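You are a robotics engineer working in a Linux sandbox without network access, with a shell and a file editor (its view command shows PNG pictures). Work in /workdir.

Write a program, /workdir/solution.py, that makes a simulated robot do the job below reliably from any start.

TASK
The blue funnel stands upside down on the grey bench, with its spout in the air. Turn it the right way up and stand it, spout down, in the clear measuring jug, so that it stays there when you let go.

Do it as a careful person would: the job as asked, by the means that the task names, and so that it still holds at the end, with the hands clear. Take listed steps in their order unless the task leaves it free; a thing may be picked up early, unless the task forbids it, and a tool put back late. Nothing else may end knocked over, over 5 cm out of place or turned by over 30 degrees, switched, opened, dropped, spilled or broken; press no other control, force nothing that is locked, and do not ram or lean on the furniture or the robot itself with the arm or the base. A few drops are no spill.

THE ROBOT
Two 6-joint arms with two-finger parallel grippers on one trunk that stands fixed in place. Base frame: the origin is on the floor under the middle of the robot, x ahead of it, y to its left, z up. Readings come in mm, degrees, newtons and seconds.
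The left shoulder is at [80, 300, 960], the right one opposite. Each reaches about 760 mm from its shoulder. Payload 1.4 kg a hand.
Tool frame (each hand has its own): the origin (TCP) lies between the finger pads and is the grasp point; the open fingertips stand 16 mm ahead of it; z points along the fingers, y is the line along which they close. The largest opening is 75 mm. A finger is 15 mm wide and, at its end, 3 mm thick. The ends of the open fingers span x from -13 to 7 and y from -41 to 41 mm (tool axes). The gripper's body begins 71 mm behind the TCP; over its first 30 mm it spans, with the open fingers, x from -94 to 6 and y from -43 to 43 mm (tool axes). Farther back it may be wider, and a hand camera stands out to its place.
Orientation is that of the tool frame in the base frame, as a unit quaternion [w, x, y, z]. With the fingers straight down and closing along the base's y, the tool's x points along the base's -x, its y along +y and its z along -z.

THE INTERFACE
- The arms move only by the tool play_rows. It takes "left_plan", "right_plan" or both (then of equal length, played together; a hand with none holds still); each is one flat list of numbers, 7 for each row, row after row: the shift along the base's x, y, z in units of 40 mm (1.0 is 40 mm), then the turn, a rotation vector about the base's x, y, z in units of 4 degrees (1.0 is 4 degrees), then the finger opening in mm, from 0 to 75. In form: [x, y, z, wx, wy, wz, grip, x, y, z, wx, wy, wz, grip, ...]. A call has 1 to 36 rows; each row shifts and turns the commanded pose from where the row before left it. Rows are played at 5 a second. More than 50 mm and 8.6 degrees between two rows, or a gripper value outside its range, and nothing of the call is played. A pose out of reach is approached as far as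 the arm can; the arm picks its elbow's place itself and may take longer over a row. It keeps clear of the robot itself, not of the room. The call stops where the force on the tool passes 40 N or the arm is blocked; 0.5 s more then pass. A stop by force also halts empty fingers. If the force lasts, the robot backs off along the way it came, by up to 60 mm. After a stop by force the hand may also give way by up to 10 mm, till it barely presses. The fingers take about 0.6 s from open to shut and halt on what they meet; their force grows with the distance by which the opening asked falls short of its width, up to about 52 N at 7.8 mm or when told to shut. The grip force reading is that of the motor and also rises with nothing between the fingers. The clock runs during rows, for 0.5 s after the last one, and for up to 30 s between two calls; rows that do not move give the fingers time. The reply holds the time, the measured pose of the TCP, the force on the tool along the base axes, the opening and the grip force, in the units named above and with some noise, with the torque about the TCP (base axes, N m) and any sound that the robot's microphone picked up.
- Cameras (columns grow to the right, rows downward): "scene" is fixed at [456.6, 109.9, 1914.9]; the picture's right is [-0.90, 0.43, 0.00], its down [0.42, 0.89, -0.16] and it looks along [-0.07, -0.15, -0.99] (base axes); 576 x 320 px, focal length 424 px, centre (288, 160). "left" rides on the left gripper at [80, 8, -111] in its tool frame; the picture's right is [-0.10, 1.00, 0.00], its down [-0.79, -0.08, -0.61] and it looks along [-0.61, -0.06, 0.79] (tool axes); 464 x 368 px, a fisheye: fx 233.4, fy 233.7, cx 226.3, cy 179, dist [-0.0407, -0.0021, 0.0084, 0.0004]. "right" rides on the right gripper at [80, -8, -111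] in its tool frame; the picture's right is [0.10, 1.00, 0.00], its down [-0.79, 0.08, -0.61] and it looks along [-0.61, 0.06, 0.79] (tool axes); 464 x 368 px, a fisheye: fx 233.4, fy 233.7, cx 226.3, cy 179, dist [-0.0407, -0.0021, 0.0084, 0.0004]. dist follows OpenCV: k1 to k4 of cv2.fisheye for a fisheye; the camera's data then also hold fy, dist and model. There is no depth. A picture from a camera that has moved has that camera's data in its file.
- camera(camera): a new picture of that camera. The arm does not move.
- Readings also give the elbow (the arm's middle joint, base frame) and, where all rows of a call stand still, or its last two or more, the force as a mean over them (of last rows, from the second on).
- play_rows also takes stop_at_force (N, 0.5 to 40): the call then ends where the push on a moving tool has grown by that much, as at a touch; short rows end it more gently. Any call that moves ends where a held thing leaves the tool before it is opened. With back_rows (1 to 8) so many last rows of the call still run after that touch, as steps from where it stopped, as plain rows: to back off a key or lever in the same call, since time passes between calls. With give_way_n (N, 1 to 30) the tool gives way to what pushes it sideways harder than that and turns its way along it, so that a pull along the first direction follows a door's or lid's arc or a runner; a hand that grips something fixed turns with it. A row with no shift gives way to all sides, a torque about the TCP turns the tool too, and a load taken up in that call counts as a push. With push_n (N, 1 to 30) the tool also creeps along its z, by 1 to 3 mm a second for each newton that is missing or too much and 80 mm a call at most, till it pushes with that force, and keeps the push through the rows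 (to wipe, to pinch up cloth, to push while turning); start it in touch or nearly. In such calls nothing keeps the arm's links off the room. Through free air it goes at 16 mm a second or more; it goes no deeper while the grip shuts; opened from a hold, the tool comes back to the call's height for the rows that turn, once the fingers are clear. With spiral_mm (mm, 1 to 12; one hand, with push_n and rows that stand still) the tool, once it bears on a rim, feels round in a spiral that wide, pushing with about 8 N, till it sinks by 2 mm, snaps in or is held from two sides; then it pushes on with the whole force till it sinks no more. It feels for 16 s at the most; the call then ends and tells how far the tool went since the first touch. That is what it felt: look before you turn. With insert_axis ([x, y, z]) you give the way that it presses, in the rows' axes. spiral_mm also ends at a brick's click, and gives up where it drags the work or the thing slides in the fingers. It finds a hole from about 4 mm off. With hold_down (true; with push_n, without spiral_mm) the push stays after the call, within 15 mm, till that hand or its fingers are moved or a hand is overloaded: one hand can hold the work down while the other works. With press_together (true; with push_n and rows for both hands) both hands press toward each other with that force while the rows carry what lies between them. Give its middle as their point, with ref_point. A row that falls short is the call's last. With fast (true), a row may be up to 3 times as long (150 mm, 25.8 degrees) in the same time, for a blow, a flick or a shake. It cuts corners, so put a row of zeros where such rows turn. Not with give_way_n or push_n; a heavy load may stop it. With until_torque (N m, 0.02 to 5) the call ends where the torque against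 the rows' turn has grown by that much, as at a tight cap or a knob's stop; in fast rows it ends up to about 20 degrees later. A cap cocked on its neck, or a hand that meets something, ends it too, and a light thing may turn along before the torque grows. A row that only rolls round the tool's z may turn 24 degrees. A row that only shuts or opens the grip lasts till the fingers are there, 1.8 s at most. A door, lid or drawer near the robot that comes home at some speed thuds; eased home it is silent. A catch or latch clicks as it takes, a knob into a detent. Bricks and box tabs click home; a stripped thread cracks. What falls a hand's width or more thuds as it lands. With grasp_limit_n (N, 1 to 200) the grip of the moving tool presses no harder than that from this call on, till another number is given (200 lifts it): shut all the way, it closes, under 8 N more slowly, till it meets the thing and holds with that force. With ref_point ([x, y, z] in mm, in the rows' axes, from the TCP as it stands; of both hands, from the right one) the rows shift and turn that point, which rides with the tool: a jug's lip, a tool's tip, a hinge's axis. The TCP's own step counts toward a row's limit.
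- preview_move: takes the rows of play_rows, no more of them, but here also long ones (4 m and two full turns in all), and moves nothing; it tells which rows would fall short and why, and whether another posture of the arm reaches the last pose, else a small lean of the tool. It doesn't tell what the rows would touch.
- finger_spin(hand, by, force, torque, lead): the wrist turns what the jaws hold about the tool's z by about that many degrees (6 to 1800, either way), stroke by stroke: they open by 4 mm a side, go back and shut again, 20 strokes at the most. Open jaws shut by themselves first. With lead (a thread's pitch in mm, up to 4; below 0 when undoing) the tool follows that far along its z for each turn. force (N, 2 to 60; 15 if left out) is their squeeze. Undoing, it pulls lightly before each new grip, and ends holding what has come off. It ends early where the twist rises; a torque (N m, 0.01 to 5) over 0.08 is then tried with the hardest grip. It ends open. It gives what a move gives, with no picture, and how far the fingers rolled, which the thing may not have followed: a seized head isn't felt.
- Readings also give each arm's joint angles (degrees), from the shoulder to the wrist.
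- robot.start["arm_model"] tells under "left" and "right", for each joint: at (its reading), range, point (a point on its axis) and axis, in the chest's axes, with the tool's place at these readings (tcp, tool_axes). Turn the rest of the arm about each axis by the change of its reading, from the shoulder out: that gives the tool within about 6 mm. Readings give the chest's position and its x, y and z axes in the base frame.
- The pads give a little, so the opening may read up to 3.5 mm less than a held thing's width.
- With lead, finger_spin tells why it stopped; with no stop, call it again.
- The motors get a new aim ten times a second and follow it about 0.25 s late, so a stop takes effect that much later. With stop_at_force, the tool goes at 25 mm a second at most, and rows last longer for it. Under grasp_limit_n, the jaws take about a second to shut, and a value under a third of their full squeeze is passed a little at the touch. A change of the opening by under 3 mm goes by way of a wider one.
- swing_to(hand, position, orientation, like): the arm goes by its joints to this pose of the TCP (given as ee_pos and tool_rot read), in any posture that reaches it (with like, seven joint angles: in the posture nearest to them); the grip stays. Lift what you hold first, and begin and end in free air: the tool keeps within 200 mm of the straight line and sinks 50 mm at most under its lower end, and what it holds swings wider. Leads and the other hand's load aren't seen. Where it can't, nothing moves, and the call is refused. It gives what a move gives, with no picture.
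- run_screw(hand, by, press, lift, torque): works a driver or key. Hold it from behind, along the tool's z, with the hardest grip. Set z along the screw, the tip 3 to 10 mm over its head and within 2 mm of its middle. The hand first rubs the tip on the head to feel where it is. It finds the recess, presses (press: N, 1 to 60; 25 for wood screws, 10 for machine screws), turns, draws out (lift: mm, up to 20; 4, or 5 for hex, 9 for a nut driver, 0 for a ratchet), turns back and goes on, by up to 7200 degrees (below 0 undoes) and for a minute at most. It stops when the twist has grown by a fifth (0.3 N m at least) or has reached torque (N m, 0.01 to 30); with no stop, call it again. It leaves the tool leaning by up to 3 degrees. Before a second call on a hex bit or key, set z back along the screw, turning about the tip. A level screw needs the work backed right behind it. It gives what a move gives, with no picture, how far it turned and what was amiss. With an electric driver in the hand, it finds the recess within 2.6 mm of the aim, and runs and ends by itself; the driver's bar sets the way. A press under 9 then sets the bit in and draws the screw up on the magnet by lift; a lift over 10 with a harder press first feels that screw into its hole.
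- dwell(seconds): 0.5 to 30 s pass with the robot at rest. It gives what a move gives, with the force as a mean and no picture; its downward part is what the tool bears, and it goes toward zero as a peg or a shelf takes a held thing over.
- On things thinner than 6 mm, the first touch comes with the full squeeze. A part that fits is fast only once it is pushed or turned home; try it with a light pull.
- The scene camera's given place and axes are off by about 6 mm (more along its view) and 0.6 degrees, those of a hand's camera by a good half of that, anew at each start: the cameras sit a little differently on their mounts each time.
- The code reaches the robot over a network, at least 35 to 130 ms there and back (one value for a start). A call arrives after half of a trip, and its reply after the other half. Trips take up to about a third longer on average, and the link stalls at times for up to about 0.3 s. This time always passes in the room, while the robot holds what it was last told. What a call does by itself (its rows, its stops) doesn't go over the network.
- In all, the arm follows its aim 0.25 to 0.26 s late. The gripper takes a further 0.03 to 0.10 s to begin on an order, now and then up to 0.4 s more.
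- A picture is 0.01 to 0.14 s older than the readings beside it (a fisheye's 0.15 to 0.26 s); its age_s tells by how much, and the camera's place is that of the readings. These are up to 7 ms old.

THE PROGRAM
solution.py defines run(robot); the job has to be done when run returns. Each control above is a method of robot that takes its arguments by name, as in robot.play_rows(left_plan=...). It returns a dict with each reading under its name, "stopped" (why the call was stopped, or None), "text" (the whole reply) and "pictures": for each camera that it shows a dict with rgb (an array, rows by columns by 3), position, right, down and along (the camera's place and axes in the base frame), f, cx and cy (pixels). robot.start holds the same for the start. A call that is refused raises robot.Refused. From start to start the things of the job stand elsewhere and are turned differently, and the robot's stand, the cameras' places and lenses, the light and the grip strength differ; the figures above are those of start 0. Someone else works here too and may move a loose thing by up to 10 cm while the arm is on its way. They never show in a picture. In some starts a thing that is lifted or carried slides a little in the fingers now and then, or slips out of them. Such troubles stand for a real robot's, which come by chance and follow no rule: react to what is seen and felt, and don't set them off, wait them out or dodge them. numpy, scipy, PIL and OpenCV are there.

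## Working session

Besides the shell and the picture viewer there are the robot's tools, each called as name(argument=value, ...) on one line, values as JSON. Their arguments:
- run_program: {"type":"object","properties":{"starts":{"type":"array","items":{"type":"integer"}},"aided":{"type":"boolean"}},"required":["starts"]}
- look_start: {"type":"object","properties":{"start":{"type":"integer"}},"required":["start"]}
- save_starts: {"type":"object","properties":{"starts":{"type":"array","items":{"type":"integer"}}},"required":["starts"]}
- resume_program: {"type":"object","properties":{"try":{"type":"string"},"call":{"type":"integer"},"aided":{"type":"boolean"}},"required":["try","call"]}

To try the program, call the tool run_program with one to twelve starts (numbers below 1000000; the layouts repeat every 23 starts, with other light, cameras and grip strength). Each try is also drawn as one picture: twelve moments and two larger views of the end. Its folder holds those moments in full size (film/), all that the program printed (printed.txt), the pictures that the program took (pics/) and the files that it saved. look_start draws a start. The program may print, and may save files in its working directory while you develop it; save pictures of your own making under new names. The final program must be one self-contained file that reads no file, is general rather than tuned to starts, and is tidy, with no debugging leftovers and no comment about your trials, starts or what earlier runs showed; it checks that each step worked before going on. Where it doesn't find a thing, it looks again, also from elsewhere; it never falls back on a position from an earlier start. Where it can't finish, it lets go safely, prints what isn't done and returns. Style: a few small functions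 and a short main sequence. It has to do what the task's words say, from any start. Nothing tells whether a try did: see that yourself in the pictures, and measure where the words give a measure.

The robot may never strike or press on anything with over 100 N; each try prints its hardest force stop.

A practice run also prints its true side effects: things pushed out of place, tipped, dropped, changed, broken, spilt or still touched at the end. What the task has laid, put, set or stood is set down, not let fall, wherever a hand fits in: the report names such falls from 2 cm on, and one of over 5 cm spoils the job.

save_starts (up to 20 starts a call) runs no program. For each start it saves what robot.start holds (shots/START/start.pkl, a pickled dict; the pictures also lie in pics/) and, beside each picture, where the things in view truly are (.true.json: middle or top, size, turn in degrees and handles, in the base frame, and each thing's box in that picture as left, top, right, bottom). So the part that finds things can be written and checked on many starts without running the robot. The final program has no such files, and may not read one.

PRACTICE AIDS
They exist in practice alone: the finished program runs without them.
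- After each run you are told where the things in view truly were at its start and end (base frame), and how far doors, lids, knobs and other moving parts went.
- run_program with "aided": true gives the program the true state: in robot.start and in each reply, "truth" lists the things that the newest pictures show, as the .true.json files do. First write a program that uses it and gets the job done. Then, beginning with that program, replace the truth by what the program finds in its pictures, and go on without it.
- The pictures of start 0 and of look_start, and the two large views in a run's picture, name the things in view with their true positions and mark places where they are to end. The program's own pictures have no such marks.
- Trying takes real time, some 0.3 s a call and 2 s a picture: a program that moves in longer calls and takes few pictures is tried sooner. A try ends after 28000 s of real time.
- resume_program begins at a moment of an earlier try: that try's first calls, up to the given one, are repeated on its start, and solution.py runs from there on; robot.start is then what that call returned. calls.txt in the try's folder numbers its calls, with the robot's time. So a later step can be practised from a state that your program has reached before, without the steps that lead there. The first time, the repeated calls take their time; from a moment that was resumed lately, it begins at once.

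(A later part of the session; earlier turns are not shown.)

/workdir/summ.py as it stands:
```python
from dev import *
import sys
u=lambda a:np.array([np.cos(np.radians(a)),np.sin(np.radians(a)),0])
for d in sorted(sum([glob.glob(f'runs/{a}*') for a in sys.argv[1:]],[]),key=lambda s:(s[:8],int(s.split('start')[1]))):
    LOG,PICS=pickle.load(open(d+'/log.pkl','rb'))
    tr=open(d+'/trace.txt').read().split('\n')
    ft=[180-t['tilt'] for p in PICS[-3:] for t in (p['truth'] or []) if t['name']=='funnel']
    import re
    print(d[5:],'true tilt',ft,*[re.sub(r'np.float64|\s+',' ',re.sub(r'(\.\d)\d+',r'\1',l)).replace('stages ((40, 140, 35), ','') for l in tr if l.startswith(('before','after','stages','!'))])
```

```bash
cd /workdir && ls && cat build.sh test.sh && ls tests && python3 summ.py 029 | tail -40
```

```text
__pycache__
build.sh
calib.py
calib2.py
crop.py
dev.py
ed.py
exp.sh
kerr.py
kin.py
pics
rel.py
relerr.py
runs
sheet.py
shots
show.py
slides.py
solution.py
src
src_v1
src_v2
start0
summ.py
t1.py
t10.py
t11.py
t12.py
t13.py
t14.py
t15.py
t16.py
t17.py
t18.py
t19.py
t2.py
t3.py
t4.py
t5.py
t6.py
t7.py
t8.py
t9.py
test.sh
tests
tips.py
vis.py
cd /workdir
if [ "$1" = final ]; then cat src/[a-y]_*.py > solution.py; else cat src/[a-z]_*.py > solution.py; fi
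python3 -c "import solution"
# usage: sh test.sh file-with-overrides
cd /workdir
cat src/[a-y]_*.py $1 src/z_debug.py > solution.py && python3 -c "import solution"
drop.py
views.py
029_start0 true tilt [4, 2, 2] !take [-0.8 -0.2 2.2] 15.2 !take [-9.4 5.7 -6.7] 8.5 ! DROP 3 [ 516. 2. 1133.] ! Trouble in carry_on: simulated slip !take [-1. -0.7 8. ] 15.8 !take [-7.9 6.6 -2.7] 6.8 before [ 9.6 -1.9 177. ] 0.9 after [ -3. 2.1 156.3] 3.3 ! Done: the funnel stands in the jug.
029_start1 true tilt [10, 12, 12] !take [-0.9 1.7 -0.7] 16.3 !take [-7.3 1.4 -3.9] 8.1 ! DROP 2 [ 538. 47. 1120.] ! Trouble in carry_on: simulated slip !take [-0.1 1.9 -3. ] 16.3 !take [-7.7 1.4 -1.9] 6.7 before [ -1.9 -3. 189.5] 12.2 after [ 3.2 -2.5 147.9] 12.4 ! Done: the funnel stands in the jug.
029_start2 true tilt [3, 3, 3] !take [-1.1 0. -0.1] 16.4 !take [-5.2 8.7 0.3] 8.2 ! DROP 2 [ 530. 66. 1136.] ! Trouble in carry_on: simulated slip !take [ 3.2 -0.6 -4.7] 16.0 !take [-10.7 7.4 -0.7] 7.8 before [ 8.8 -0. 173.7] 0.5 after [ 0.6 4.3 158.9] 4.3 ! Done: the funnel stands in the jug.
029_start5 true tilt [2, 3, 3] !take [-0.1 3.6 0.8] 16.3 ! DROP 0 [ 520. 165. 1016.] ! Trouble in carry_on: simulated slip !take [-1.9 3.5 -1.6] 16.3 !take [-1.3 2.8 -3. ] 8.5 before [ 9.7 -0.9 177.9] 0.7 after [ -5.1 2. 152.5] 5.8 ! Done: the funnel stands in the jug.
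029_start6 true tilt [2, 20, 20] !take [-0.8 -0.9 0.1] 15.9 ! DROP 0 [ 516. 86. 1023.] ! Trouble in carry_on: simulated slip !take [ 1.9 -0.8 -1. ] 15.9 !take [ 0.7 1.9 -2.7] 7.8 before [ 8.8 1.7 179. ] 0.4 after [ 1.3 -3. 150.3] 19.8 ! Done: the funnel stands in the jug.
029_start7 true tilt [2, 15, 15] !take [ 2.2 -0.1 -1.2] 16.1 ! DROP 0 [ 540. 42. 1010.] ! Trouble in carry_on: simulated slip !take [-2.4 -0.3 -1.9] 16.4 !take [-5. -0.8 -5.2] 8.1 before [ 8.9 -1. 179.7] 0.5 after [ -1.4 -1.3 150.6] 15.8 ! Done: the funnel stands in the jug.
029_start9 true tilt [3, 15, 15] !take [-2. -2.1 0.5] 16.4 ! DROP 1 [ 564. 141. 1048.] ! Trouble in carry_on: simulated slip !take [-1.7 -1.9 0.2] 16.8 !take [-5.4 3.7 -4.8] 6.2 before [ 8.3 -0.6 175.9] 0.3 after [ 1. -4.9 145.3] 12.6 ! Done: the funnel stands in the jug.
029_start10 true tilt [2, 7, 7] !take [ 2. -0.2 -1.5] 14.7 ! DROP 1 [ 582. 165. 1060.] ! Trouble in carry_on: simulated slip !take [1.1 0.7 2.8] 15.8 !take [-3.3 1. -4.1] 7.9 before [ 8.2 -0.6 180.8] 0.5 after [ 1.8 -0.8 154.8] 7.4 ! Done: the funnel stands in the jug.
029_start13 true tilt [2, 7, 7] !take [-1.4 -1.4 -0.6] 15.0 ! DROP 0 [ 528. 31. 1006.] ! Trouble in carry_on: simulated slip !take [-6.2 -1.2 -5.3] 16.1 !take [-2.9 0. -1.5] 7.7 before [ 10.3 -0.3 175.1] 0.2 after [ -1.6 -0.7 152.8] 8.8 ! Done: the funnel stands in the jug.
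029_start14 true tilt [3, 8, 8] ! Trouble in carry_on: the funnel has moved !take [ 1.3 -0.3 3.8] 14.6 !take [-6.2 1.4 -0.5] 8.3 ! DROP 2 [ 568. 47. 1095.] ! Trouble in carry_on: simulated slip !take [-1.7 -1.2 4.6] 16.8 !take [-6.6 1.9 -1.9] 7.1 before [ 11.5 0.2 174.3] 0.0 after [ 1.9 -3.9 153.9] 8.6 ! Done: the funnel stands in the jug.
029_start16 true tilt [3, 2, 2] ! Trouble in carry_on: the funnel has moved !take [ 0.4 0.4 -0.2] 16.3 !take [-10.2 3.7 -1.3] 8.2 ! DROP 3 [ 532. -3. 1110.] ! Trouble in carry_on: simulated slip !take [ 0.8 0.3 -0.6] 17.0 !take [-7.1 6. 0.8] 8.2 before [ 9.2 -1.8 176.9] 0.1 after [ 0.6 0.5 158.1] 4.8 ! Done: the funnel stands in the jug.
029_start19 true tilt [2, 4, 4] !take [ 3.6 -1. 1.4] 15.2 !take [-6.7 5.6 -1.1] 8.4 ! DROP 3 [ 532. -22. 1135.] ! Trouble in carry_on: simulated slip !take [ 0.2 -1.2 3.7] 16.0 !take [-9.1 5.8 -5.4] 8.0 before [ 8.9 0.6 177.9] 0.6 after [ -6.1 -6. 154.2] 2.7 ! Done: the funnel stands in the jug.
```

```bash
cd /workdir && wc -l src/*.py && cat src/a_geo.py src/e_arm.py
```

```text
  149 src/a_geo.py
  117 src/b_see.py
  127 src/c_fun.py
  157 src/d_plan.py
  105 src/e_arm.py
  229 src/f_steps.py
   74 src/z_debug.py
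  958 total
"""Turn the funnel over and stand it in the measuring jug.

One hand lifts the funnel by its spout and holds it out, the other takes it by
the rim, turns it spout down and sets it into the jug. The scene camera tells
roughly where things are; each hand makes its last moves by its own camera.

Poses are 4 x 4 matrices in the base frame, in mm. The funnel's frame has its
origin in the middle of the mouth, z toward the spout and x toward the tab. The
jug's has its origin in the middle of the foot, z up and x toward the handle.
"""
from itertools import product
from operator import itemgetter

import cv2
import numpy as np
from numpy.linalg import inv, norm
from scipy.optimize import least_squares
from scipy.spatial.transform import Rotation

BENCH = 850.0
UP = np.array([0.0, 0.0, 1.0])
SIDE = {"left": 1, "right": -1}

FUNNEL_PROFILE = [(0, 57.5), (5, 57.5), (70, 8.5), (125, 6)]  # (z, radius)
WALL_ANGLE = 37.0  # between the funnel's cone and its axis
JUG_HEIGHT, JUG_FOOT, JUG_RIM, JUG_LIP = 145.0, 49.0, 61.5, 12.0

JOINT_LOW = np.array([-148, -88, 2, -88, 2, -118])
JOINT_HIGH = np.array([173, 118, 175, 88, 178, 118])
UPPER_ARM, FOREARM, ELBOW_BEND, WRIST_LINK = 264.0, 252.3, 13.8, 73.3
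WRIST_IN_TOOL = np.array([-44.3, 0.0, -166.8])


class Trouble(Exception):
    """A step did not work out."""


# ---------------------------------------------------------------- geometry

def unit(v):
    return v / norm(v, axis=-1, keepdims=True)


def shift(x, y, z):
    pose = np.eye(4)
    pose[:3, 3] = x, y, z
    return pose


def turn(axes, *degrees):
    pose = np.eye(4)
    pose[:3, :3] = Rotation.from_euler(axes.upper(), degrees, degrees=True).as_matrix()
    return pose


def frame(origin, z, x):
    """The pose with this origin and z axis, whose x axis is nearest to x."""
    z = unit(np.asarray(z, float))
    y = unit(np.cross(z, x))
    pose = shift(*origin)
    pose[:3, :3] = np.column_stack([np.cross(y, z), y, z])
    return pose


def place(pose, points):
    """Points given in the frame of a pose (or of many), in the frame outside."""
    return np.asarray(points, float) @ pose[..., :3, :3].swapaxes(-1, -2) + (
        pose[..., None, :3, 3] if pose.ndim == 3 else pose[:3, 3])


def nudged(pose, steps, height):
    """The pose shifted (mm) and turned (degrees) about a point on its z axis."""
    pivot = place(pose, [0, 0, height])
    spin = Rotation.from_rotvec(steps[..., 3:], degrees=True).as_matrix()
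    result = np.tile(np.eye(4), steps.shape[:-1] + (1, 1))
    result[..., :3, :3] = spin @ pose[:3, :3]
    result[..., :3, 3] = pivot + steps[..., :3] + spin @ (pose[:3, 3] - pivot)
    return result


def step_between(a, b):
    """Shift (mm) and rotation vector (degrees) that lead from pose a to pose b."""
    spin = Rotation.from_matrix(b[:3, :3] @ a[:3, :3].T)
    return b[:3, 3] - a[:3, 3], spin.as_rotvec(degrees=True)


def distance(a, b):
    return norm(a[:3, 3] - b[:3, 3])


def angle_between(a, b):
    return np.degrees(np.arccos(np.clip(unit(a) @ unit(b), -1, 1)))


def cylinder(radius, azimuth, z):
    """Points from cylinder coordinates (azimuth in radians)."""
    return np.stack(np.broadcast_arrays(radius * np.cos(azimuth), radius * np.sin(azimuth), z), -1)


def around(count):
    return np.linspace(0, 2 * np.pi, count, endpoint=False)


def bearing(hand, point):
    """The direction from the arm's base to a point, in degrees about the vertical."""
    return np.degrees(np.arctan2(point[1] - 300 * SIDE[hand], point[0] - 60))


# -------------------------------------------------------------- kinematics

def joints_for(hand, tool):
    """The six joint angles that give this tool pose; None if it is too far."""
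    wrist = place(tool, WRIST_IN_TOOL)
    heading = bearing(hand, wrist)
    plane = shift(60, 300 * SIDE[hand], 960) @ turn("z", heading) @ shift(20, 0, 0)
    local = inv(plane) @ tool
    x, y, z = local[:3, 2]
    pitch, yaw = np.arctan2(-z, x), np.arcsin(np.clip(y, -1, 1))
    roll = turn("yz", np.degrees(pitch), np.degrees(yaw))[:3, :3].T @ local[:3, 0]
    out, _, up = place(local, WRIST_IN_TOOL) - WRIST_LINK * np.array([np.cos(pitch), 0, -np.sin(pitch)])
    span = np.hypot(out, up)
    if not 40 < span < UPPER_ARM + FOREARM:
        return None
    lean = np.arctan2(out, up) - np.arccos((UPPER_ARM**2 + span**2 - FOREARM**2) / (2 * UPPER_ARM * span))
    fore = np.arctan2(out - UPPER_ARM * np.sin(lean), up - UPPER_ARM * np.cos(lean)) % (2 * np.pi)
    lean, fore, pitch, yaw, roll = np.degrees([lean, fore, pitch, yaw, np.arctan2(roll[1], -roll[2])])
    return np.array([-SIDE[hand] * heading, lean, fore - lean + ELBOW_BEND,
                     pitch + 90 - fore - ELBOW_BEND, 90 + SIDE[hand] * yaw, -SIDE[hand] * roll])


def tool_at(hand, joints):
    """The tool pose at these joint angles."""
    heading, lean, elbow, pitch, yaw, roll = joints
    side = SIDE[hand]
    return (shift(60, 300 * side, 960) @ turn("z", -side * heading) @ shift(20, 0, 0)
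            @ turn("y", lean - 90) @ shift(UPPER_ARM, 0, 0)
            @ turn("y", elbow - ELBOW_BEND) @ shift(FOREARM, 0, 0)
            @ turn("y", pitch + ELBOW_BEND) @ shift(WRIST_LINK, 0, 0)
            @ turn("zxy", side * (yaw - 90), -side * roll, 90) @ shift(*-WRIST_IN_TOOL))


def slack(hand, *tools):
    """How many degrees the joints stay off their ends at the worst of these poses."""
    joints = [joints_for(hand, tool) for tool in tools]
    if any(q is None for q in joints):
        return -90.0
    stretch = np.array([0, 0, 20, 0, 0, 0])
    return np.minimum(joints - (JOINT_LOW + stretch), JOINT_HIGH - joints).min()



# ------------------------------------------------------------------ moving

PARKED = {hand: shift(270, 390 * side, 1090) @ turn("y", 150) for hand, side in SIDE.items()}


class Arms:
    """The robot with its latest readings, what each hand holds and where things were seen."""

    def __init__(self, robot):
        self.robot = robot
        self.reading = robot.start
        self.opening = {hand: 75.0 for hand in SIDE}
        self.held = {}  # for a hand that holds the funnel, the funnel's pose in its tool frame
        self.jug = shift(5000, 0, BENCH)  # out of everything's way until it has been seen
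        self.home = None  # where the funnel stood at first
        self.been_over_jug = False

    def tool(self, hand):
        w, x, y, z = self.reading[hand + "_tool_rot"]
        pose = shift(*self.reading[hand + "_ee_pos"])
        pose[:3, :3] = Rotation.from_quat([x, y, z, w]).as_matrix()
        return pose

    def grips_something(self, hand):
        return 2 < self.reading[hand + "_opening"] < 25

    def look(self, camera):
        return self.robot.camera(camera=camera)["pictures"][camera]

    def play(self, hand, steps, openings=None):
        """Play steps of (shift, turn); two more rows stand still so that the hand settles."""
        openings = [self.opening[hand]] * len(steps) if openings is None else openings
        self.opening[hand] = openings[-1]
        rows = [[*(move / 40), *(spin / 4), opening] for (move, spin), opening in zip(steps, openings)]
        rows += [[0] * 6 + [openings[-1]]] * 2
        for k in range(0, len(rows), 36):
            self.reading = self.robot.play_rows(**{hand + "_plan": np.ravel(rows[k:k + 36]).tolist()})
            if self.reading["stopped"]:
                raise Trouble(f"the {hand} hand was stopped: {self.reading['stopped']}")

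    def grip(self, hand, opening):
        self.play(hand, np.zeros((3, 2, 3)), [opening] * 3)

    def follow(self, hand, path, speed):
        """Go along a path of poses at about `speed` mm/s, easing in and out."""
        steps = np.array([np.r_[step_between(a, b)] for a, b in zip(path, path[1:])])
        effort = np.maximum(norm(steps[:, :3], axis=1), 5.2 * norm(steps[:, 3:], axis=1))
        count = int(np.ceil(effort.max() * len(steps) / (speed / 5))) + 1
        marks = (1 - np.cos(np.linspace(0, np.pi, count + 1))) / 2 * len(steps)
        index = np.minimum(marks.astype(int), len(steps) - 1)
        poses = [nudged(path[k], steps[k] * (mark - k), 0) for k, mark in zip(index, marks)]
        self.play(hand, [step_between(a, b) for a, b in zip(poses, poses[1:])])

    def move_by(self, hand, offset, speed=60):
        self.follow(hand, [self.tool(hand), shift(*offset) @ self.tool(hand)], speed)

    def back_off(self, hand, distance):
        self.move_by(hand, -distance * self.tool(hand)[:3, 2])

    def go(self, hand, goal, speed=60):
        """A short straight move, made good where the soft joints fall short."""
        if slack(hand, goal) < -2:
            raise Trouble(f"the {hand} hand cannot reach there")
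        for _ in range(3):
            self.follow(hand, [self.tool(hand), goal], speed)
            move, spin = step_between(self.tool(hand), goal)
            if norm(move) < 2 and norm(spin) < 1.5:
                break

    def travel(self, hand, goal):
        """A long move by the joints, arched as far as needed to pass well clear of the bench and the jug."""
        if slack(hand, goal) < -2:
            raise Trouble(f"the {hand} hand cannot reach there")
        balls = HAND_BALLS
        if hand in self.held:
            balls = np.vstack([balls, moved_balls(self.held[hand], FUNNEL_BALLS)])

        def clearance(path):
            rooms = [room(moved_balls(pose, balls), self.jug) for pose in path]
            return min(min(rooms) - min(rooms[0], rooms[-1], 75), 0) + min(slack(hand, *path[3:-3]), 0)

        now = np.delete(self.reading[hand + "_joint angles"], 2)
        paths = [joint_path(hand, now, joints_for(hand, goal), rise) for rise in range(0, 150, 20)]
        self.follow(hand, max(filter(None, paths), key=clearance), 130)

    def touch_down(self, hand, depth):
        """Sink by up to `depth`, until the hand feels the bench."""
        rows = [0, 0, -depth / 40 / 30, 0, 0, 0, self.opening[hand]] * 30
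        self.reading = self.robot.play_rows(**{hand + "_plan": rows}, stop_at_force=6)

    def park(self, hand):
        """Take the hand off the bench and out of the scene camera's way."""
        if distance(self.tool(hand), PARKED[hand]) > 30:
            self.travel(hand, PARKED[hand])

    def withdraw(self, hand):
        """Open the hand, draw it back along its fingers and park it."""
        self.held.pop(hand, None)
        if self.opening[hand] < 75:
            self.grip(hand, 75)
        if distance(self.tool(hand), PARKED[hand]) > 30:
            self.back_off(hand, 70)
            self.park(hand)
```

```bash
cd /workdir && cat src/f_steps.py
```

```text
# ----------------------------------------------------------------- looking

WIDE = np.array([25, 25, 25, 15, 15, 15])  # how far off a guess may be, in mm and degrees
ROUGH = np.array([25, 25, 25, 5, 5, 5])
LOOSE = np.array([8, 8, 8, 5, 5, 5])
FINE = np.array([8, 8, 8, 2, 2, 2])
IN_JUG = shift(0, 0, JUG_HEIGHT + 9) @ turn("y", 180)


def views(arms):
    """Pictures of the bench, one by one: with the hands parked, then from each hand over the bench."""
    for hand in SIDE:
        arms.park(hand)
    for camera in ("scene", *SIDE):
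        yield arms.look(camera)
    for hand in SIDE:
        arms.travel(hand, lookout(hand, [560, 10 * SIDE[hand], BENCH + 170]))
        pic = arms.look(hand)
        arms.park(hand)
        yield pic


def search(arms, find, sure, name):
    """Try one view after the other until `find` is sure, or else take the best if that is fair."""
    fits = []
    for pic in views(arms):
        fits.append(find(pic))
        if fits[-1][1] > sure:
            break
    pose, fit = max(fits, key=itemgetter(1))
    if fit < 0.7 * sure:
        raise Trouble(f"no camera shows the {name} on the bench")
    return pose


def see_funnel(arms, hand, guess, spread=FINE, least=0.45):
    """The funnel near a guess, by the hand's camera, and the picture. If the fit is
    doubtful, the funnel may have slid or swung about the fingers, so more guesses are tried."""
    pic, tool = arms.look(hand), arms.tool(hand)
    funnel, fit = fit_funnel(pic, guess, spread)
    if fit < 0.7:
        fits = [fit_funnel(pic, tool @ turn(axis, angle) @ inv(tool) @ guess, LOOSE)
                for axis, angle in product("xyz", (-15, 15))] + [fit_funnel(pic, guess, WIDE)]
        funnel, fit = max([(funnel, fit)] + [other for other in fits if other[1] > fit + 0.03], key=itemgetter(1))
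    if fit < least:
        raise Trouble(f"the {hand} camera does not show the funnel where it should be")
    return frame(funnel[:3, 3], funnel[:3, 2], guess[:3, 0]), pic


def see_hold(arms, hand, held):
    """How the funnel sits in the hand, given how it should, and the picture."""
    if not arms.grips_something(hand):
        raise Trouble(f"the funnel is not in the {hand} hand")
    least = 0.45 if by_rim(held) else 0.25  # fingers shut on the spout may hide the bowl
    funnel, pic = see_funnel(arms, hand, arms.tool(hand) @ held, FINE, least)
    return inv(arms.tool(hand)) @ funnel, pic


def check_hold(arms, hand):
    arms.held[hand], pic = see_hold(arms, hand, arms.held[hand])
    return pic


def see_jug(arms, spread):
    """Check the right hand's hold, and the jug below it. Tells how far that is from where it was thought."""
    jug, (outline, edges) = fit_jug(check_hold(arms, "right"), arms.jug, np.array(spread))
    if outline < 0.12 or edges < 0.06:
        return np.inf
    off, arms.jug = distance(jug @ IN_JUG, arms.jug @ IN_JUG), jug
    return off


def stands_in_jug(arms):
    """Whether the funnel is seen mouth up on top of the jug, where a hand has left it."""
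    if arms.held or not arms.been_over_jug:
        return False
    for pic in views(arms):
        funnel, fit = fit_funnel(pic, arms.jug @ IN_JUG, np.array([25, 25, 20, 8, 8, 8]))
        if fit > 0.6 and distance(funnel, arms.jug @ IN_JUG) < 80 and angle_between(funnel[:3, 2], -UP) < 30:
            return True
    arms.been_over_jug = False
    return False


# --------------------------------------------------------------- the steps

def free_hands(arms):
    """Take each hand out of the way that does not have the funnel."""
    arms.reading = arms.robot.dwell(seconds=0.5)
    for hand in SIDE:
        if hand not in arms.held or not arms.grips_something(hand):
            arms.withdraw(hand)


def take(arms, hand, funnel, grip):
    """Go in by the hand's own camera and shut the fingers on the funnel."""
    for gap, allowed in ((65, 45), (30, 20)):
        arms.go(hand, backed(funnel @ grip, gap))
        seen, _ = see_funnel(arms, hand, funnel)
        if distance(seen, funnel) > allowed:
            raise Trouble("the funnel has moved")
        funnel = seen
    arms.opening[hand] = 40
    arms.go(hand, funnel @ grip, 40)
    arms.grip(hand, 0)
    held, _ = see_hold(arms, hand, inv(grip))
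    if np.any(np.abs((held @ grip)[:3, 3]) > [18, 12, 10]):
        raise Trouble(f"the {hand} hand did not get a good hold of the funnel")
    arms.held[hand] = held


def pick_up(arms):
    funnel = search(arms, find_funnel, 0.8, "funnel")
    arms.jug = search(arms, find_jug, 0.5, "jug")
    if arms.home is None:
        arms.home = funnel[:3, 3]
    hand, grip = plan_pick(funnel, arms.jug)
    arms.travel(hand, lookout(hand, place(funnel, [0, 0, 50])))
    seen, _ = see_funnel(arms, hand, funnel, ROUGH)
    if distance(seen, funnel) > 80:
        raise Trouble("the funnel has moved")
    arms.travel(hand, backed(seen @ grip, 80))
    take(arms, hand, seen, grip)
    arms.move_by(hand, 50 * UP)
    check_hold(arms, hand)


def hand_over(arms):
    """Pass the funnel from the left hand, which has its spout, to the right, which takes its rim."""
    funnel, azimuth = plan_hand_over(arms.held["left"], arms.jug)
    if funnel is None:
        return
    arms.travel("left", funnel @ inv(arms.held["left"]))
    check_hold(arms, "left")
    funnel = arms.tool("left") @ arms.held["left"]
    arms.travel("right", backed(funnel @ rim_grip(azimuth), 105))
    funnel, pic = see_funnel(arms, "right", funnel, ROUGH)
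    funnel = with_tab(pic, funnel)
    azimuth = max(range(0, 360, 10), key=lambda a: rim_merit(funnel, a, funnel @ inv(arms.held["left"]), arms.jug))
    take(arms, "right", funnel, rim_grip(azimuth))
    arms.withdraw("left")
    check_hold(arms, "right")


def hover_over_jug(arms):
    """Hold the funnel high over the jug, wherever that now is."""
    for _ in range(5):
        held = arms.held["right"]
        arms.travel("right", way_into_jug(arms.jug, held, *plan_seating(arms.jug, held))[0])
        arms.been_over_jug = True
        off = see_jug(arms, [25, 25, 20, 3, 3, 15])
        if off < 20:
            return
        if off == np.inf:
            arms.jug = search(arms, find_jug, 0.5, "jug")
    raise Trouble("the jug is not found under the hand")


def lower_into_jug(arms):
    """Go down stage by stage, with a look at the funnel and the jug after each; back up if anything is amiss."""
    hover = arms.tool("right")
    plan = plan_seating(arms.jug, arms.held["right"])
    try:
        for stage, near_enough in ((1, 0), (2, 0), (3, 3), (3, 3), (3, 4), (3, 7)):
            arms.go("right", way_into_jug(arms.jug, arms.held["right"], *plan)[stage], 40)
            if see_jug(arms, [5, 5, 4, 1, 1, 2]) > 15:
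                raise Trouble("the jug has moved")
            if distance(arms.tool("right"), way_into_jug(arms.jug, arms.held["right"], *plan)[-1]) < near_enough:
                return
        raise Trouble("the funnel could not be lined up with the jug")
    except Trouble:
        arms.go("right", hover)
        raise


def release(arms):
    """Open the fingers while the hand rises, so that the outer one slides out over the jug's rim."""
    tool = arms.tool("right")
    outward = unit((tool - tool @ arms.held.pop("right"))[:3, 3] * [1, 1, 0])
    arms.play("right", [(-2.4 * tool[:3, 2], np.zeros(3))] * 7, [0, 14, 22, 30, 38, 46, 50])
    arms.move_by("right", 30 * outward + 35 * UP, 40)
    see_funnel(arms, "right", arms.jug @ IN_JUG, LOOSE)
    arms.park("right")


def put_down(arms):
    """Set the funnel on the free bench between its first place and the jug."""
    for hand in list(arms.held):
        spots = [spot for spot in np.linspace(arms.home, arms.jug[:3, 3], 7) if norm(spot - arms.jug[:3, 3]) > 170]
        tool = plan_put_down(hand, arms.held[hand], [(x, y, BENCH) for x, y, _ in spots], arms.jug)
        arms.travel(hand, shift(0, 0, 50) @ tool)
        arms.touch_down(hand, 90)
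        arms.withdraw(hand)


def carry_on(arms):
    """Take the job on from wherever it stands."""
    if not arms.held:
        pick_up(arms)
    if "left" in arms.held and not by_rim(arms.held["left"]):
        hand_over(arms)
    if "right" in arms.held and by_rim(arms.held["right"]):
        hover_over_jug(arms)
        lower_into_jug(arms)
        release(arms)
    else:
        put_down(arms)


def tried(step, arms):
    """Do a step; if it goes wrong, say why."""
    try:
        return step(arms)
    except (Trouble, arms.robot.Refused) as trouble:
        print(f"Trouble in {step.__name__}: {trouble}")


def run(robot):
    arms = Arms(robot)
    for _ in range(8):
        tried(carry_on, arms)
        tried(free_hands, arms)
        if tried(stands_in_jug, arms):
            print("Done: the funnel stands in the jug.")
            return
    tried(put_down, arms)
    print("Not done: the funnel does not stand in the jug" + (", and is still held." if arms.held else "."))
```

```bash
cd /workdir && cat src/b_see.py src/c_fun.py
```

```text
# ----------------------------------------------------------------- cameras

def camera_axes(pic):
    return np.array([pic["right"], pic["down"], pic["along"]], float)


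def project(pic, points):
    """Pixels (column, row) at which the picture shows these points."""
    x, y, z = np.moveaxis((points - pic["position"]) @ camera_axes(pic).T, -1, 0)
    off_axis = np.hypot(x, y) + 1e-9
    angle = np.arctan2(off_axis, z)
    if pic.get("model") == "fisheye":
        scale = angle * np.polyval([*pic["dist"][::-1], 1], angle**2) / off_axis
    else:
        scale = np.tan(np.minimum(angle, 1.4)) / off_axis
    return np.stack([pic["cx"] + pic["f"] * scale * x, pic["cy"] + pic.get("fy", pic["f"]) * scale * y], -1) - 0.5


def sight_lines(pic, pixels):
    """Directions in which the picture looks at these pixels."""
    flat = (np.asarray(pixels) + 0.5 - [pic["cx"], pic["cy"]]) / [pic["f"], pic.get("fy", pic["f"])]
    radius = norm(flat, axis=-1, keepdims=True) + 1e-9
    angle = np.arctan(radius)
    if pic.get("model") == "fisheye":
        for _ in range(8):
            angle = radius / np.polyval([*pic["dist"][::-1], 1], angle**2)
    return np.concatenate([flat / radius * np.sin(angle), np.cos(angle)], -1) @ camera_axes(pic)


def sample(image, pixels):
    """Values of a float image at these pixels; zero outside it."""
    grid = pixels.reshape(-1, pixels.shape[-2], 2).astype(np.float32)
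    return cv2.remap(image, grid, None, cv2.INTER_LINEAR).reshape(pixels.shape[:-1] + image.shape[2:])


def blur(image, sigma):
    return cv2.GaussianBlur(image.astype(np.float32), (0, 0), sigma)


def grown(mask, pixels):
    disc = cv2.getStructuringElement(cv2.MORPH_ELLIPSE, (2 * pixels + 1,) * 2)
    return cv2.dilate(mask.astype(np.uint8), disc) > 0


# ----------------------------------------------------------- seeing the jug

def jug_cues(pic, near, reach):
    """Two images. Tint: 1 for the faint green of the clear plastic, -1 for the bare
    bench, 0 for anything else. Gleam: the thin bright lines of the jug's edges."""
    log = np.log(pic["rgb"].astype(np.float32) + 8)
    green = blur(log[..., 1] - 0.72 * log[..., 0] - 0.28 * log[..., 2], 1.2)
    bench = near + cylinder(np.linspace(20, reach, 12)[:, None], around(60), 0)
    bench = sample(green + 1, project(pic, bench)) - 1
    bench = bench[np.abs(bench) < 0.15]
    level = np.percentile(bench, 20) if bench.size else 0.0
    for _ in range(3):
        close = bench[np.abs(bench - level) < 0.007]
        level = np.median(close) if close.size else level
    bright = blur(log.mean(2), 0.6)
    other = (green - level > 0.042) | (bright < np.log(50))
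    free = ~grown(cv2.morphologyEx(other.astype(np.uint8), cv2.MORPH_OPEN, np.ones((3, 3))), 2)
    tint = np.clip((green - level - 0.008) / 0.006, -1, 1)
    gleam = np.clip((bright - cv2.medianBlur(bright, 5)) / 0.05, -0.3, 1)
    return tint * free, gleam * free


def jug_match(pic, tint, gleam, jugs, gap):
    """How well each of these jug poses fits: by its outline and by its edges."""
    eye = np.einsum("nji,nj->ni", jugs[:, :3, :3], pic["position"] - jugs[:, :3, 3])
    toward = np.arctan2(eye[:, 1:2], eye[:, :1])
    flare = (JUG_RIM - JUG_FOOT) / JUG_HEIGHT
    wide = np.arccos(np.clip((JUG_FOOT + flare * eye[:, 2:]) / np.hypot(eye[:, :1], eye[:, 1:2]), -1, 1))
    ring = np.broadcast_to(around(40), (len(jugs), 40))
    top = np.cos(ring - toward) <= np.cos(wide)
    azimuth = np.hstack([ring, toward + wide * np.repeat([-1, 1], 8)])
    z = np.hstack([top * JUG_HEIGHT, np.tile(np.linspace(8, 120, 8), (len(jugs), 2))])
    outward = np.hstack([2.0 * top - 1, np.zeros((len(jugs), 16))])

    def wall(azimuth, z, out=0.0, up=0.0):
        lip = JUG_LIP * np.exp(-((azimuth % (2 * np.pi) - np.pi) / 0.34)**2) * (z > 130)
        return project(pic, place(jugs, cylinder(JUG_FOOT + flare * z + lip + out, azimuth, z + up)))

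    inside, outside = (sample(tint, wall(azimuth, z, s * gap, s * gap * outward / 2)) for s in (-1, 1))
    outline = np.maximum(np.minimum(inside, -outside), -0.3).mean(1)
    handle = sample(tint, project(pic, place(jugs, [[x, 0, 132] for x in (72, 80, 88, 94)]))).mean(1)
    rim = sample(gleam, wall(around(72), JUG_HEIGHT - 0.5, -0.8)).mean(1)
    foot = sample(gleam, wall(around(36), 3.0, -1.7)).mean(1)
    return outline + 0.06 * handle, rim + 0.4 * foot


def fit_jug(pic, guess, spread, cues=None):
    """The best jug pose within about `spread` (mm, degrees) of a guess, and how sure it is."""
    tint, gleam = cues or jug_cues(pic, guess[:3, 3], 170)
    pixel = norm(place(guess, [0, 0, 70]) - pic["position"]) / pic["f"]
    random = np.random.default_rng(0)
    steps = random.normal(size=(3000, 6)) * spread
    for soft in np.geomspace(3, 0.6, 16):
        outline, edges = jug_match(pic, blur(tint, soft), blur(gleam, soft), nudged(guess, steps, 90),
                                   (1.5 + soft) * pixel)
        score = outline + 2 * edges - 0.004 * ((steps / np.maximum(spread, 1e-6))**2).sum(1)
        order = np.argsort(-score)[:40]
        best = steps[order]
        steps = np.vstack([best[:5], best[random.integers(0, 20, 400)]
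                           + 0.8 * random.normal(size=(400, 40)) @ (best - best.mean(0)) / np.sqrt(40)])
    return nudged(guess, best[0], 90), (outline[order[0]], edges[order[0]])


def find_jug(pic):
    """Search the whole bench for the jug. Gives its pose and how well it fits."""
    cues = jug_cues(pic, np.array([570, 0, BENCH]), 260)
    spots = np.mgrid[330:860:10, -450:400:10, BENCH:BENCH + 1].reshape(3, -1).T
    jugs = nudged(np.eye(4), np.hstack([spots, 0 * spots]), 0)
    outline, _ = jug_match(pic, blur(cues[0], 1), cues[1], jugs, 10)
    jug, fit = fit_jug(pic, jugs[outline.argmax()], np.array([8, 8, 0, 0, 0, 120]), cues)
    return jug, sum(fit)


# -------------------------------------------------------- seeing the funnel

def blueness(pic):
    """1 on the funnel, less in its highlights and on the floor, 0 on grey and on deep blue things."""
    rgb = blur(pic["rgb"], 0.6) + 6
    blue = np.log(rgb[..., 2] / rgb[..., 0])
    deep = blur((blue > 1.3) & (rgb[..., 2] > 80), 1) > 0.2
    return np.clip(blue / 0.8, 0, 1) * ~deep


def funnel_parts(funnel):
    """The funnel as two convex clouds of points: the bowl and the spout."""
    rings = [place(funnel, cylinder(r, around(48 if r > 20 else 12), z)) for z, r in FUNNEL_PROFILE]
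    return np.vstack(rings[:3]), np.vstack(rings[2:])


def funnel_silhouette(pic, funnel):
    image = np.zeros(pic["rgb"].shape[:2], np.uint8)
    for part in funnel_parts(funnel):
        cv2.fillConvexPoly(image, cv2.convexHull((project(pic, part) * 16).astype(np.int32)), 1, shift=4)
    return image > 0


def centred_on_blue(pic, blue, funnel, reach):
    """The pose, shifted across the view by up to `reach` pixels to cover the most blue."""
    drawn = funnel_silhouette(pic, funnel)
    if not drawn.any():
        return funnel
    x, y, w, h = cv2.boundingRect(drawn.astype(np.uint8))
    window = np.pad(blue**2, reach)[y:y + h + 2 * reach, x:x + w + 2 * reach]
    cover = cv2.matchTemplate(window, drawn[y:y + h, x:x + w].astype(np.float32), cv2.TM_CCORR)
    offsets = np.moveaxis(np.mgrid[-reach:reach + 1, -reach:reach + 1][::-1], 0, -1).reshape(-1, 2)
    offset = offsets[(cover.ravel() - 3 * norm(offsets, axis=1)).argmax()]
    before, after = sight_lines(pic, np.array([[x + w / 2, y + h / 2]]) + [0 * offset, offset])
    return shift(*(after - before) * norm(funnel[:3, 3] - pic["position"])) @ funnel


def blue_edge(pic, blue, funnel, reach):
    """Pixels where the blue ends, within `reach` of the funnel's outline, and how sharply it does."""
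    drawn = funnel_silhouette(pic, funnel)
    contours = cv2.findContours(drawn.astype(np.uint8), cv2.RETR_EXTERNAL, cv2.CHAIN_APPROX_NONE)[0]
    points = np.vstack([np.zeros((1, 1, 2)), *contours])[:, 0]
    points = points[::1 + len(points) // 200]
    inside = (points > 6) & (points < np.array(drawn.shape[::-1]) - 7)
    points = points[inside.all(1) & (norm(points - [pic["cx"], pic["cy"]], axis=1) < 1.02 * pic["f"])]
    if len(points) < 30:
        return np.zeros((0, 2)), np.zeros(0)
    outward = -unit(sample(np.dstack(np.gradient(blur(drawn, 1.5))[::-1]), points) + 1e-9)
    offsets = np.arange(-reach, reach + 0.1, 0.25)
    spots = points[:, None] + offsets[:, None] * outward[:, None]
    fall = sum(np.sign(d) * sample(blue, spots - d * outward[:, None]) for d in (-2.2, -0.8, 0.8, 2.2)) / 2
    best = np.arange(len(points)), (fall * (1 - 0.3 * (offsets / reach)**2)).argmax(1)
    return spots[best], np.clip(3 * fall[best] - 0.4, 0, 1)


def outside_by(points, cloud):
    """Signed distance of 2-d points from the convex hull of a cloud."""
    hull = cloud[cv2.convexHull(cloud.astype(np.float32), returnPoints=False)[:, 0]]
    normals = unit((np.roll(hull, -1, 0) - hull)[:, ::-1] * [1, -1])
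    return (points @ normals.T - (hull * normals).sum(1)).max(1)


def fit_funnel(pic, guess, spread):
    """Fit the funnel's outline to the picture, from a guess that is good to about `spread`
    (mm, degrees). Gives the pose and the share of the outline that the picture bears out."""
    blue = blueness(pic)
    pixel = norm(guess[:3, 3] - pic["position"]) / pic["f"]
    if spread[:3].min() > 15:
        guess = centred_on_blue(pic, blue, guess, int(3 * spread[0] / pixel))
    view = frame(pic["position"], place(guess, [0, 0, 40]) - pic["position"], pic["right"])[:3, :3]

    def flat(lines):
        lines = lines @ view
        return pic["f"] * lines[:, :2] / np.maximum(lines[:, 2:], 1e-3)

    def gaps(step):
        parts = funnel_parts(nudged(guess, step * spread, 40))
        return np.minimum(*(outside_by(edge, flat(part - pic["position"])) for part in parts))

    def misfit(step):
        gap = gaps(step) / (reach / 4)
        return np.r_[np.sign(gap) * np.sqrt(weight * np.log1p(gap**2)), 1.5 * step]

    step = np.zeros(6)
    for reach in (14, 10, 6, 4, 4):
        pixels, weight = blue_edge(pic, blue, nudged(guess, step * spread, 40), reach)
        if weight.sum() < 15:
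            return guess, 0.0
        edge = flat(sight_lines(pic, pixels))
        step = least_squares(misfit, step, max_nfev=15, ftol=1e-4).x
    return nudged(guess, step * spread, 40), np.mean(weight * (np.abs(gaps(step)) < 1.5))


def with_tab(pic, funnel):
    """The same pose, turned about its axis so that x points at the tab if that shows."""
    azimuth = around(72)
    spots = project(pic, place(funnel, cylinder(np.array([64, 67, 70, 73]), azimuth[:, None], 1)))
    beside = ~grown(funnel_silhouette(pic, funnel), 1)
    seen = sample(np.minimum(2 * blueness(pic), 1) * beside, spots).mean(1)
    score = sum(w * np.roll(seen, k) for k, w in ((-5, -.5), (-1, 1 / 3), (0, 1 / 3), (1, 1 / 3), (5, -.5)))
    return funnel @ turn("z", np.degrees(azimuth[score.argmax()])) if score.max() > 0.5 else funnel


def resting_poses():
    """The ways in which the funnel can rest on the bench with its bowl over the origin."""
    (_, rim), (length, tip) = FUNNEL_PROFILE[0], FUNNEL_PROFILE[-1]
    slope = np.arctan2(rim - tip, length)
    lying = shift(-28, 0, rim * np.cos(slope)) @ turn("y", 90 + np.degrees(slope))
    return [np.eye(4)] + [turn("z", heading) @ lying for heading in range(0, 360, 45)]


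def find_funnel(pic):
    """Search the whole bench for the funnel, standing or lying. Gives its pose and how well it fits."""
    mask = cv2.morphologyEx((blueness(pic) > 0.75).astype(np.uint8), cv2.MORPH_OPEN, np.ones((3, 3)))
    count, labels, stats, centres = cv2.connectedComponentsWithStats(mask)
    fits = [(np.eye(4), 0.0)]
    for k in range(1, count):
        line = sight_lines(pic, centres[k])
        spot = pic["position"] + line * (BENCH + 35 - pic["position"][2]) / line[2]
        area = stats[k, cv2.CC_STAT_AREA] * (norm(spot - pic["position"]) / pic["f"])**2
        if line[2] < 0 and 200 < spot[0] < 950 and abs(spot[1]) < 550 and 3000 < area < 20000:
            fits += [fit_funnel(pic, shift(*spot[:2], BENCH) @ rest, np.array([30, 30, .3, .1, .1, 20]))
                     for rest in resting_poses()]
    funnel, fit = max(fits, key=itemgetter(1))
    return with_tab(pic, funnel), fit
```

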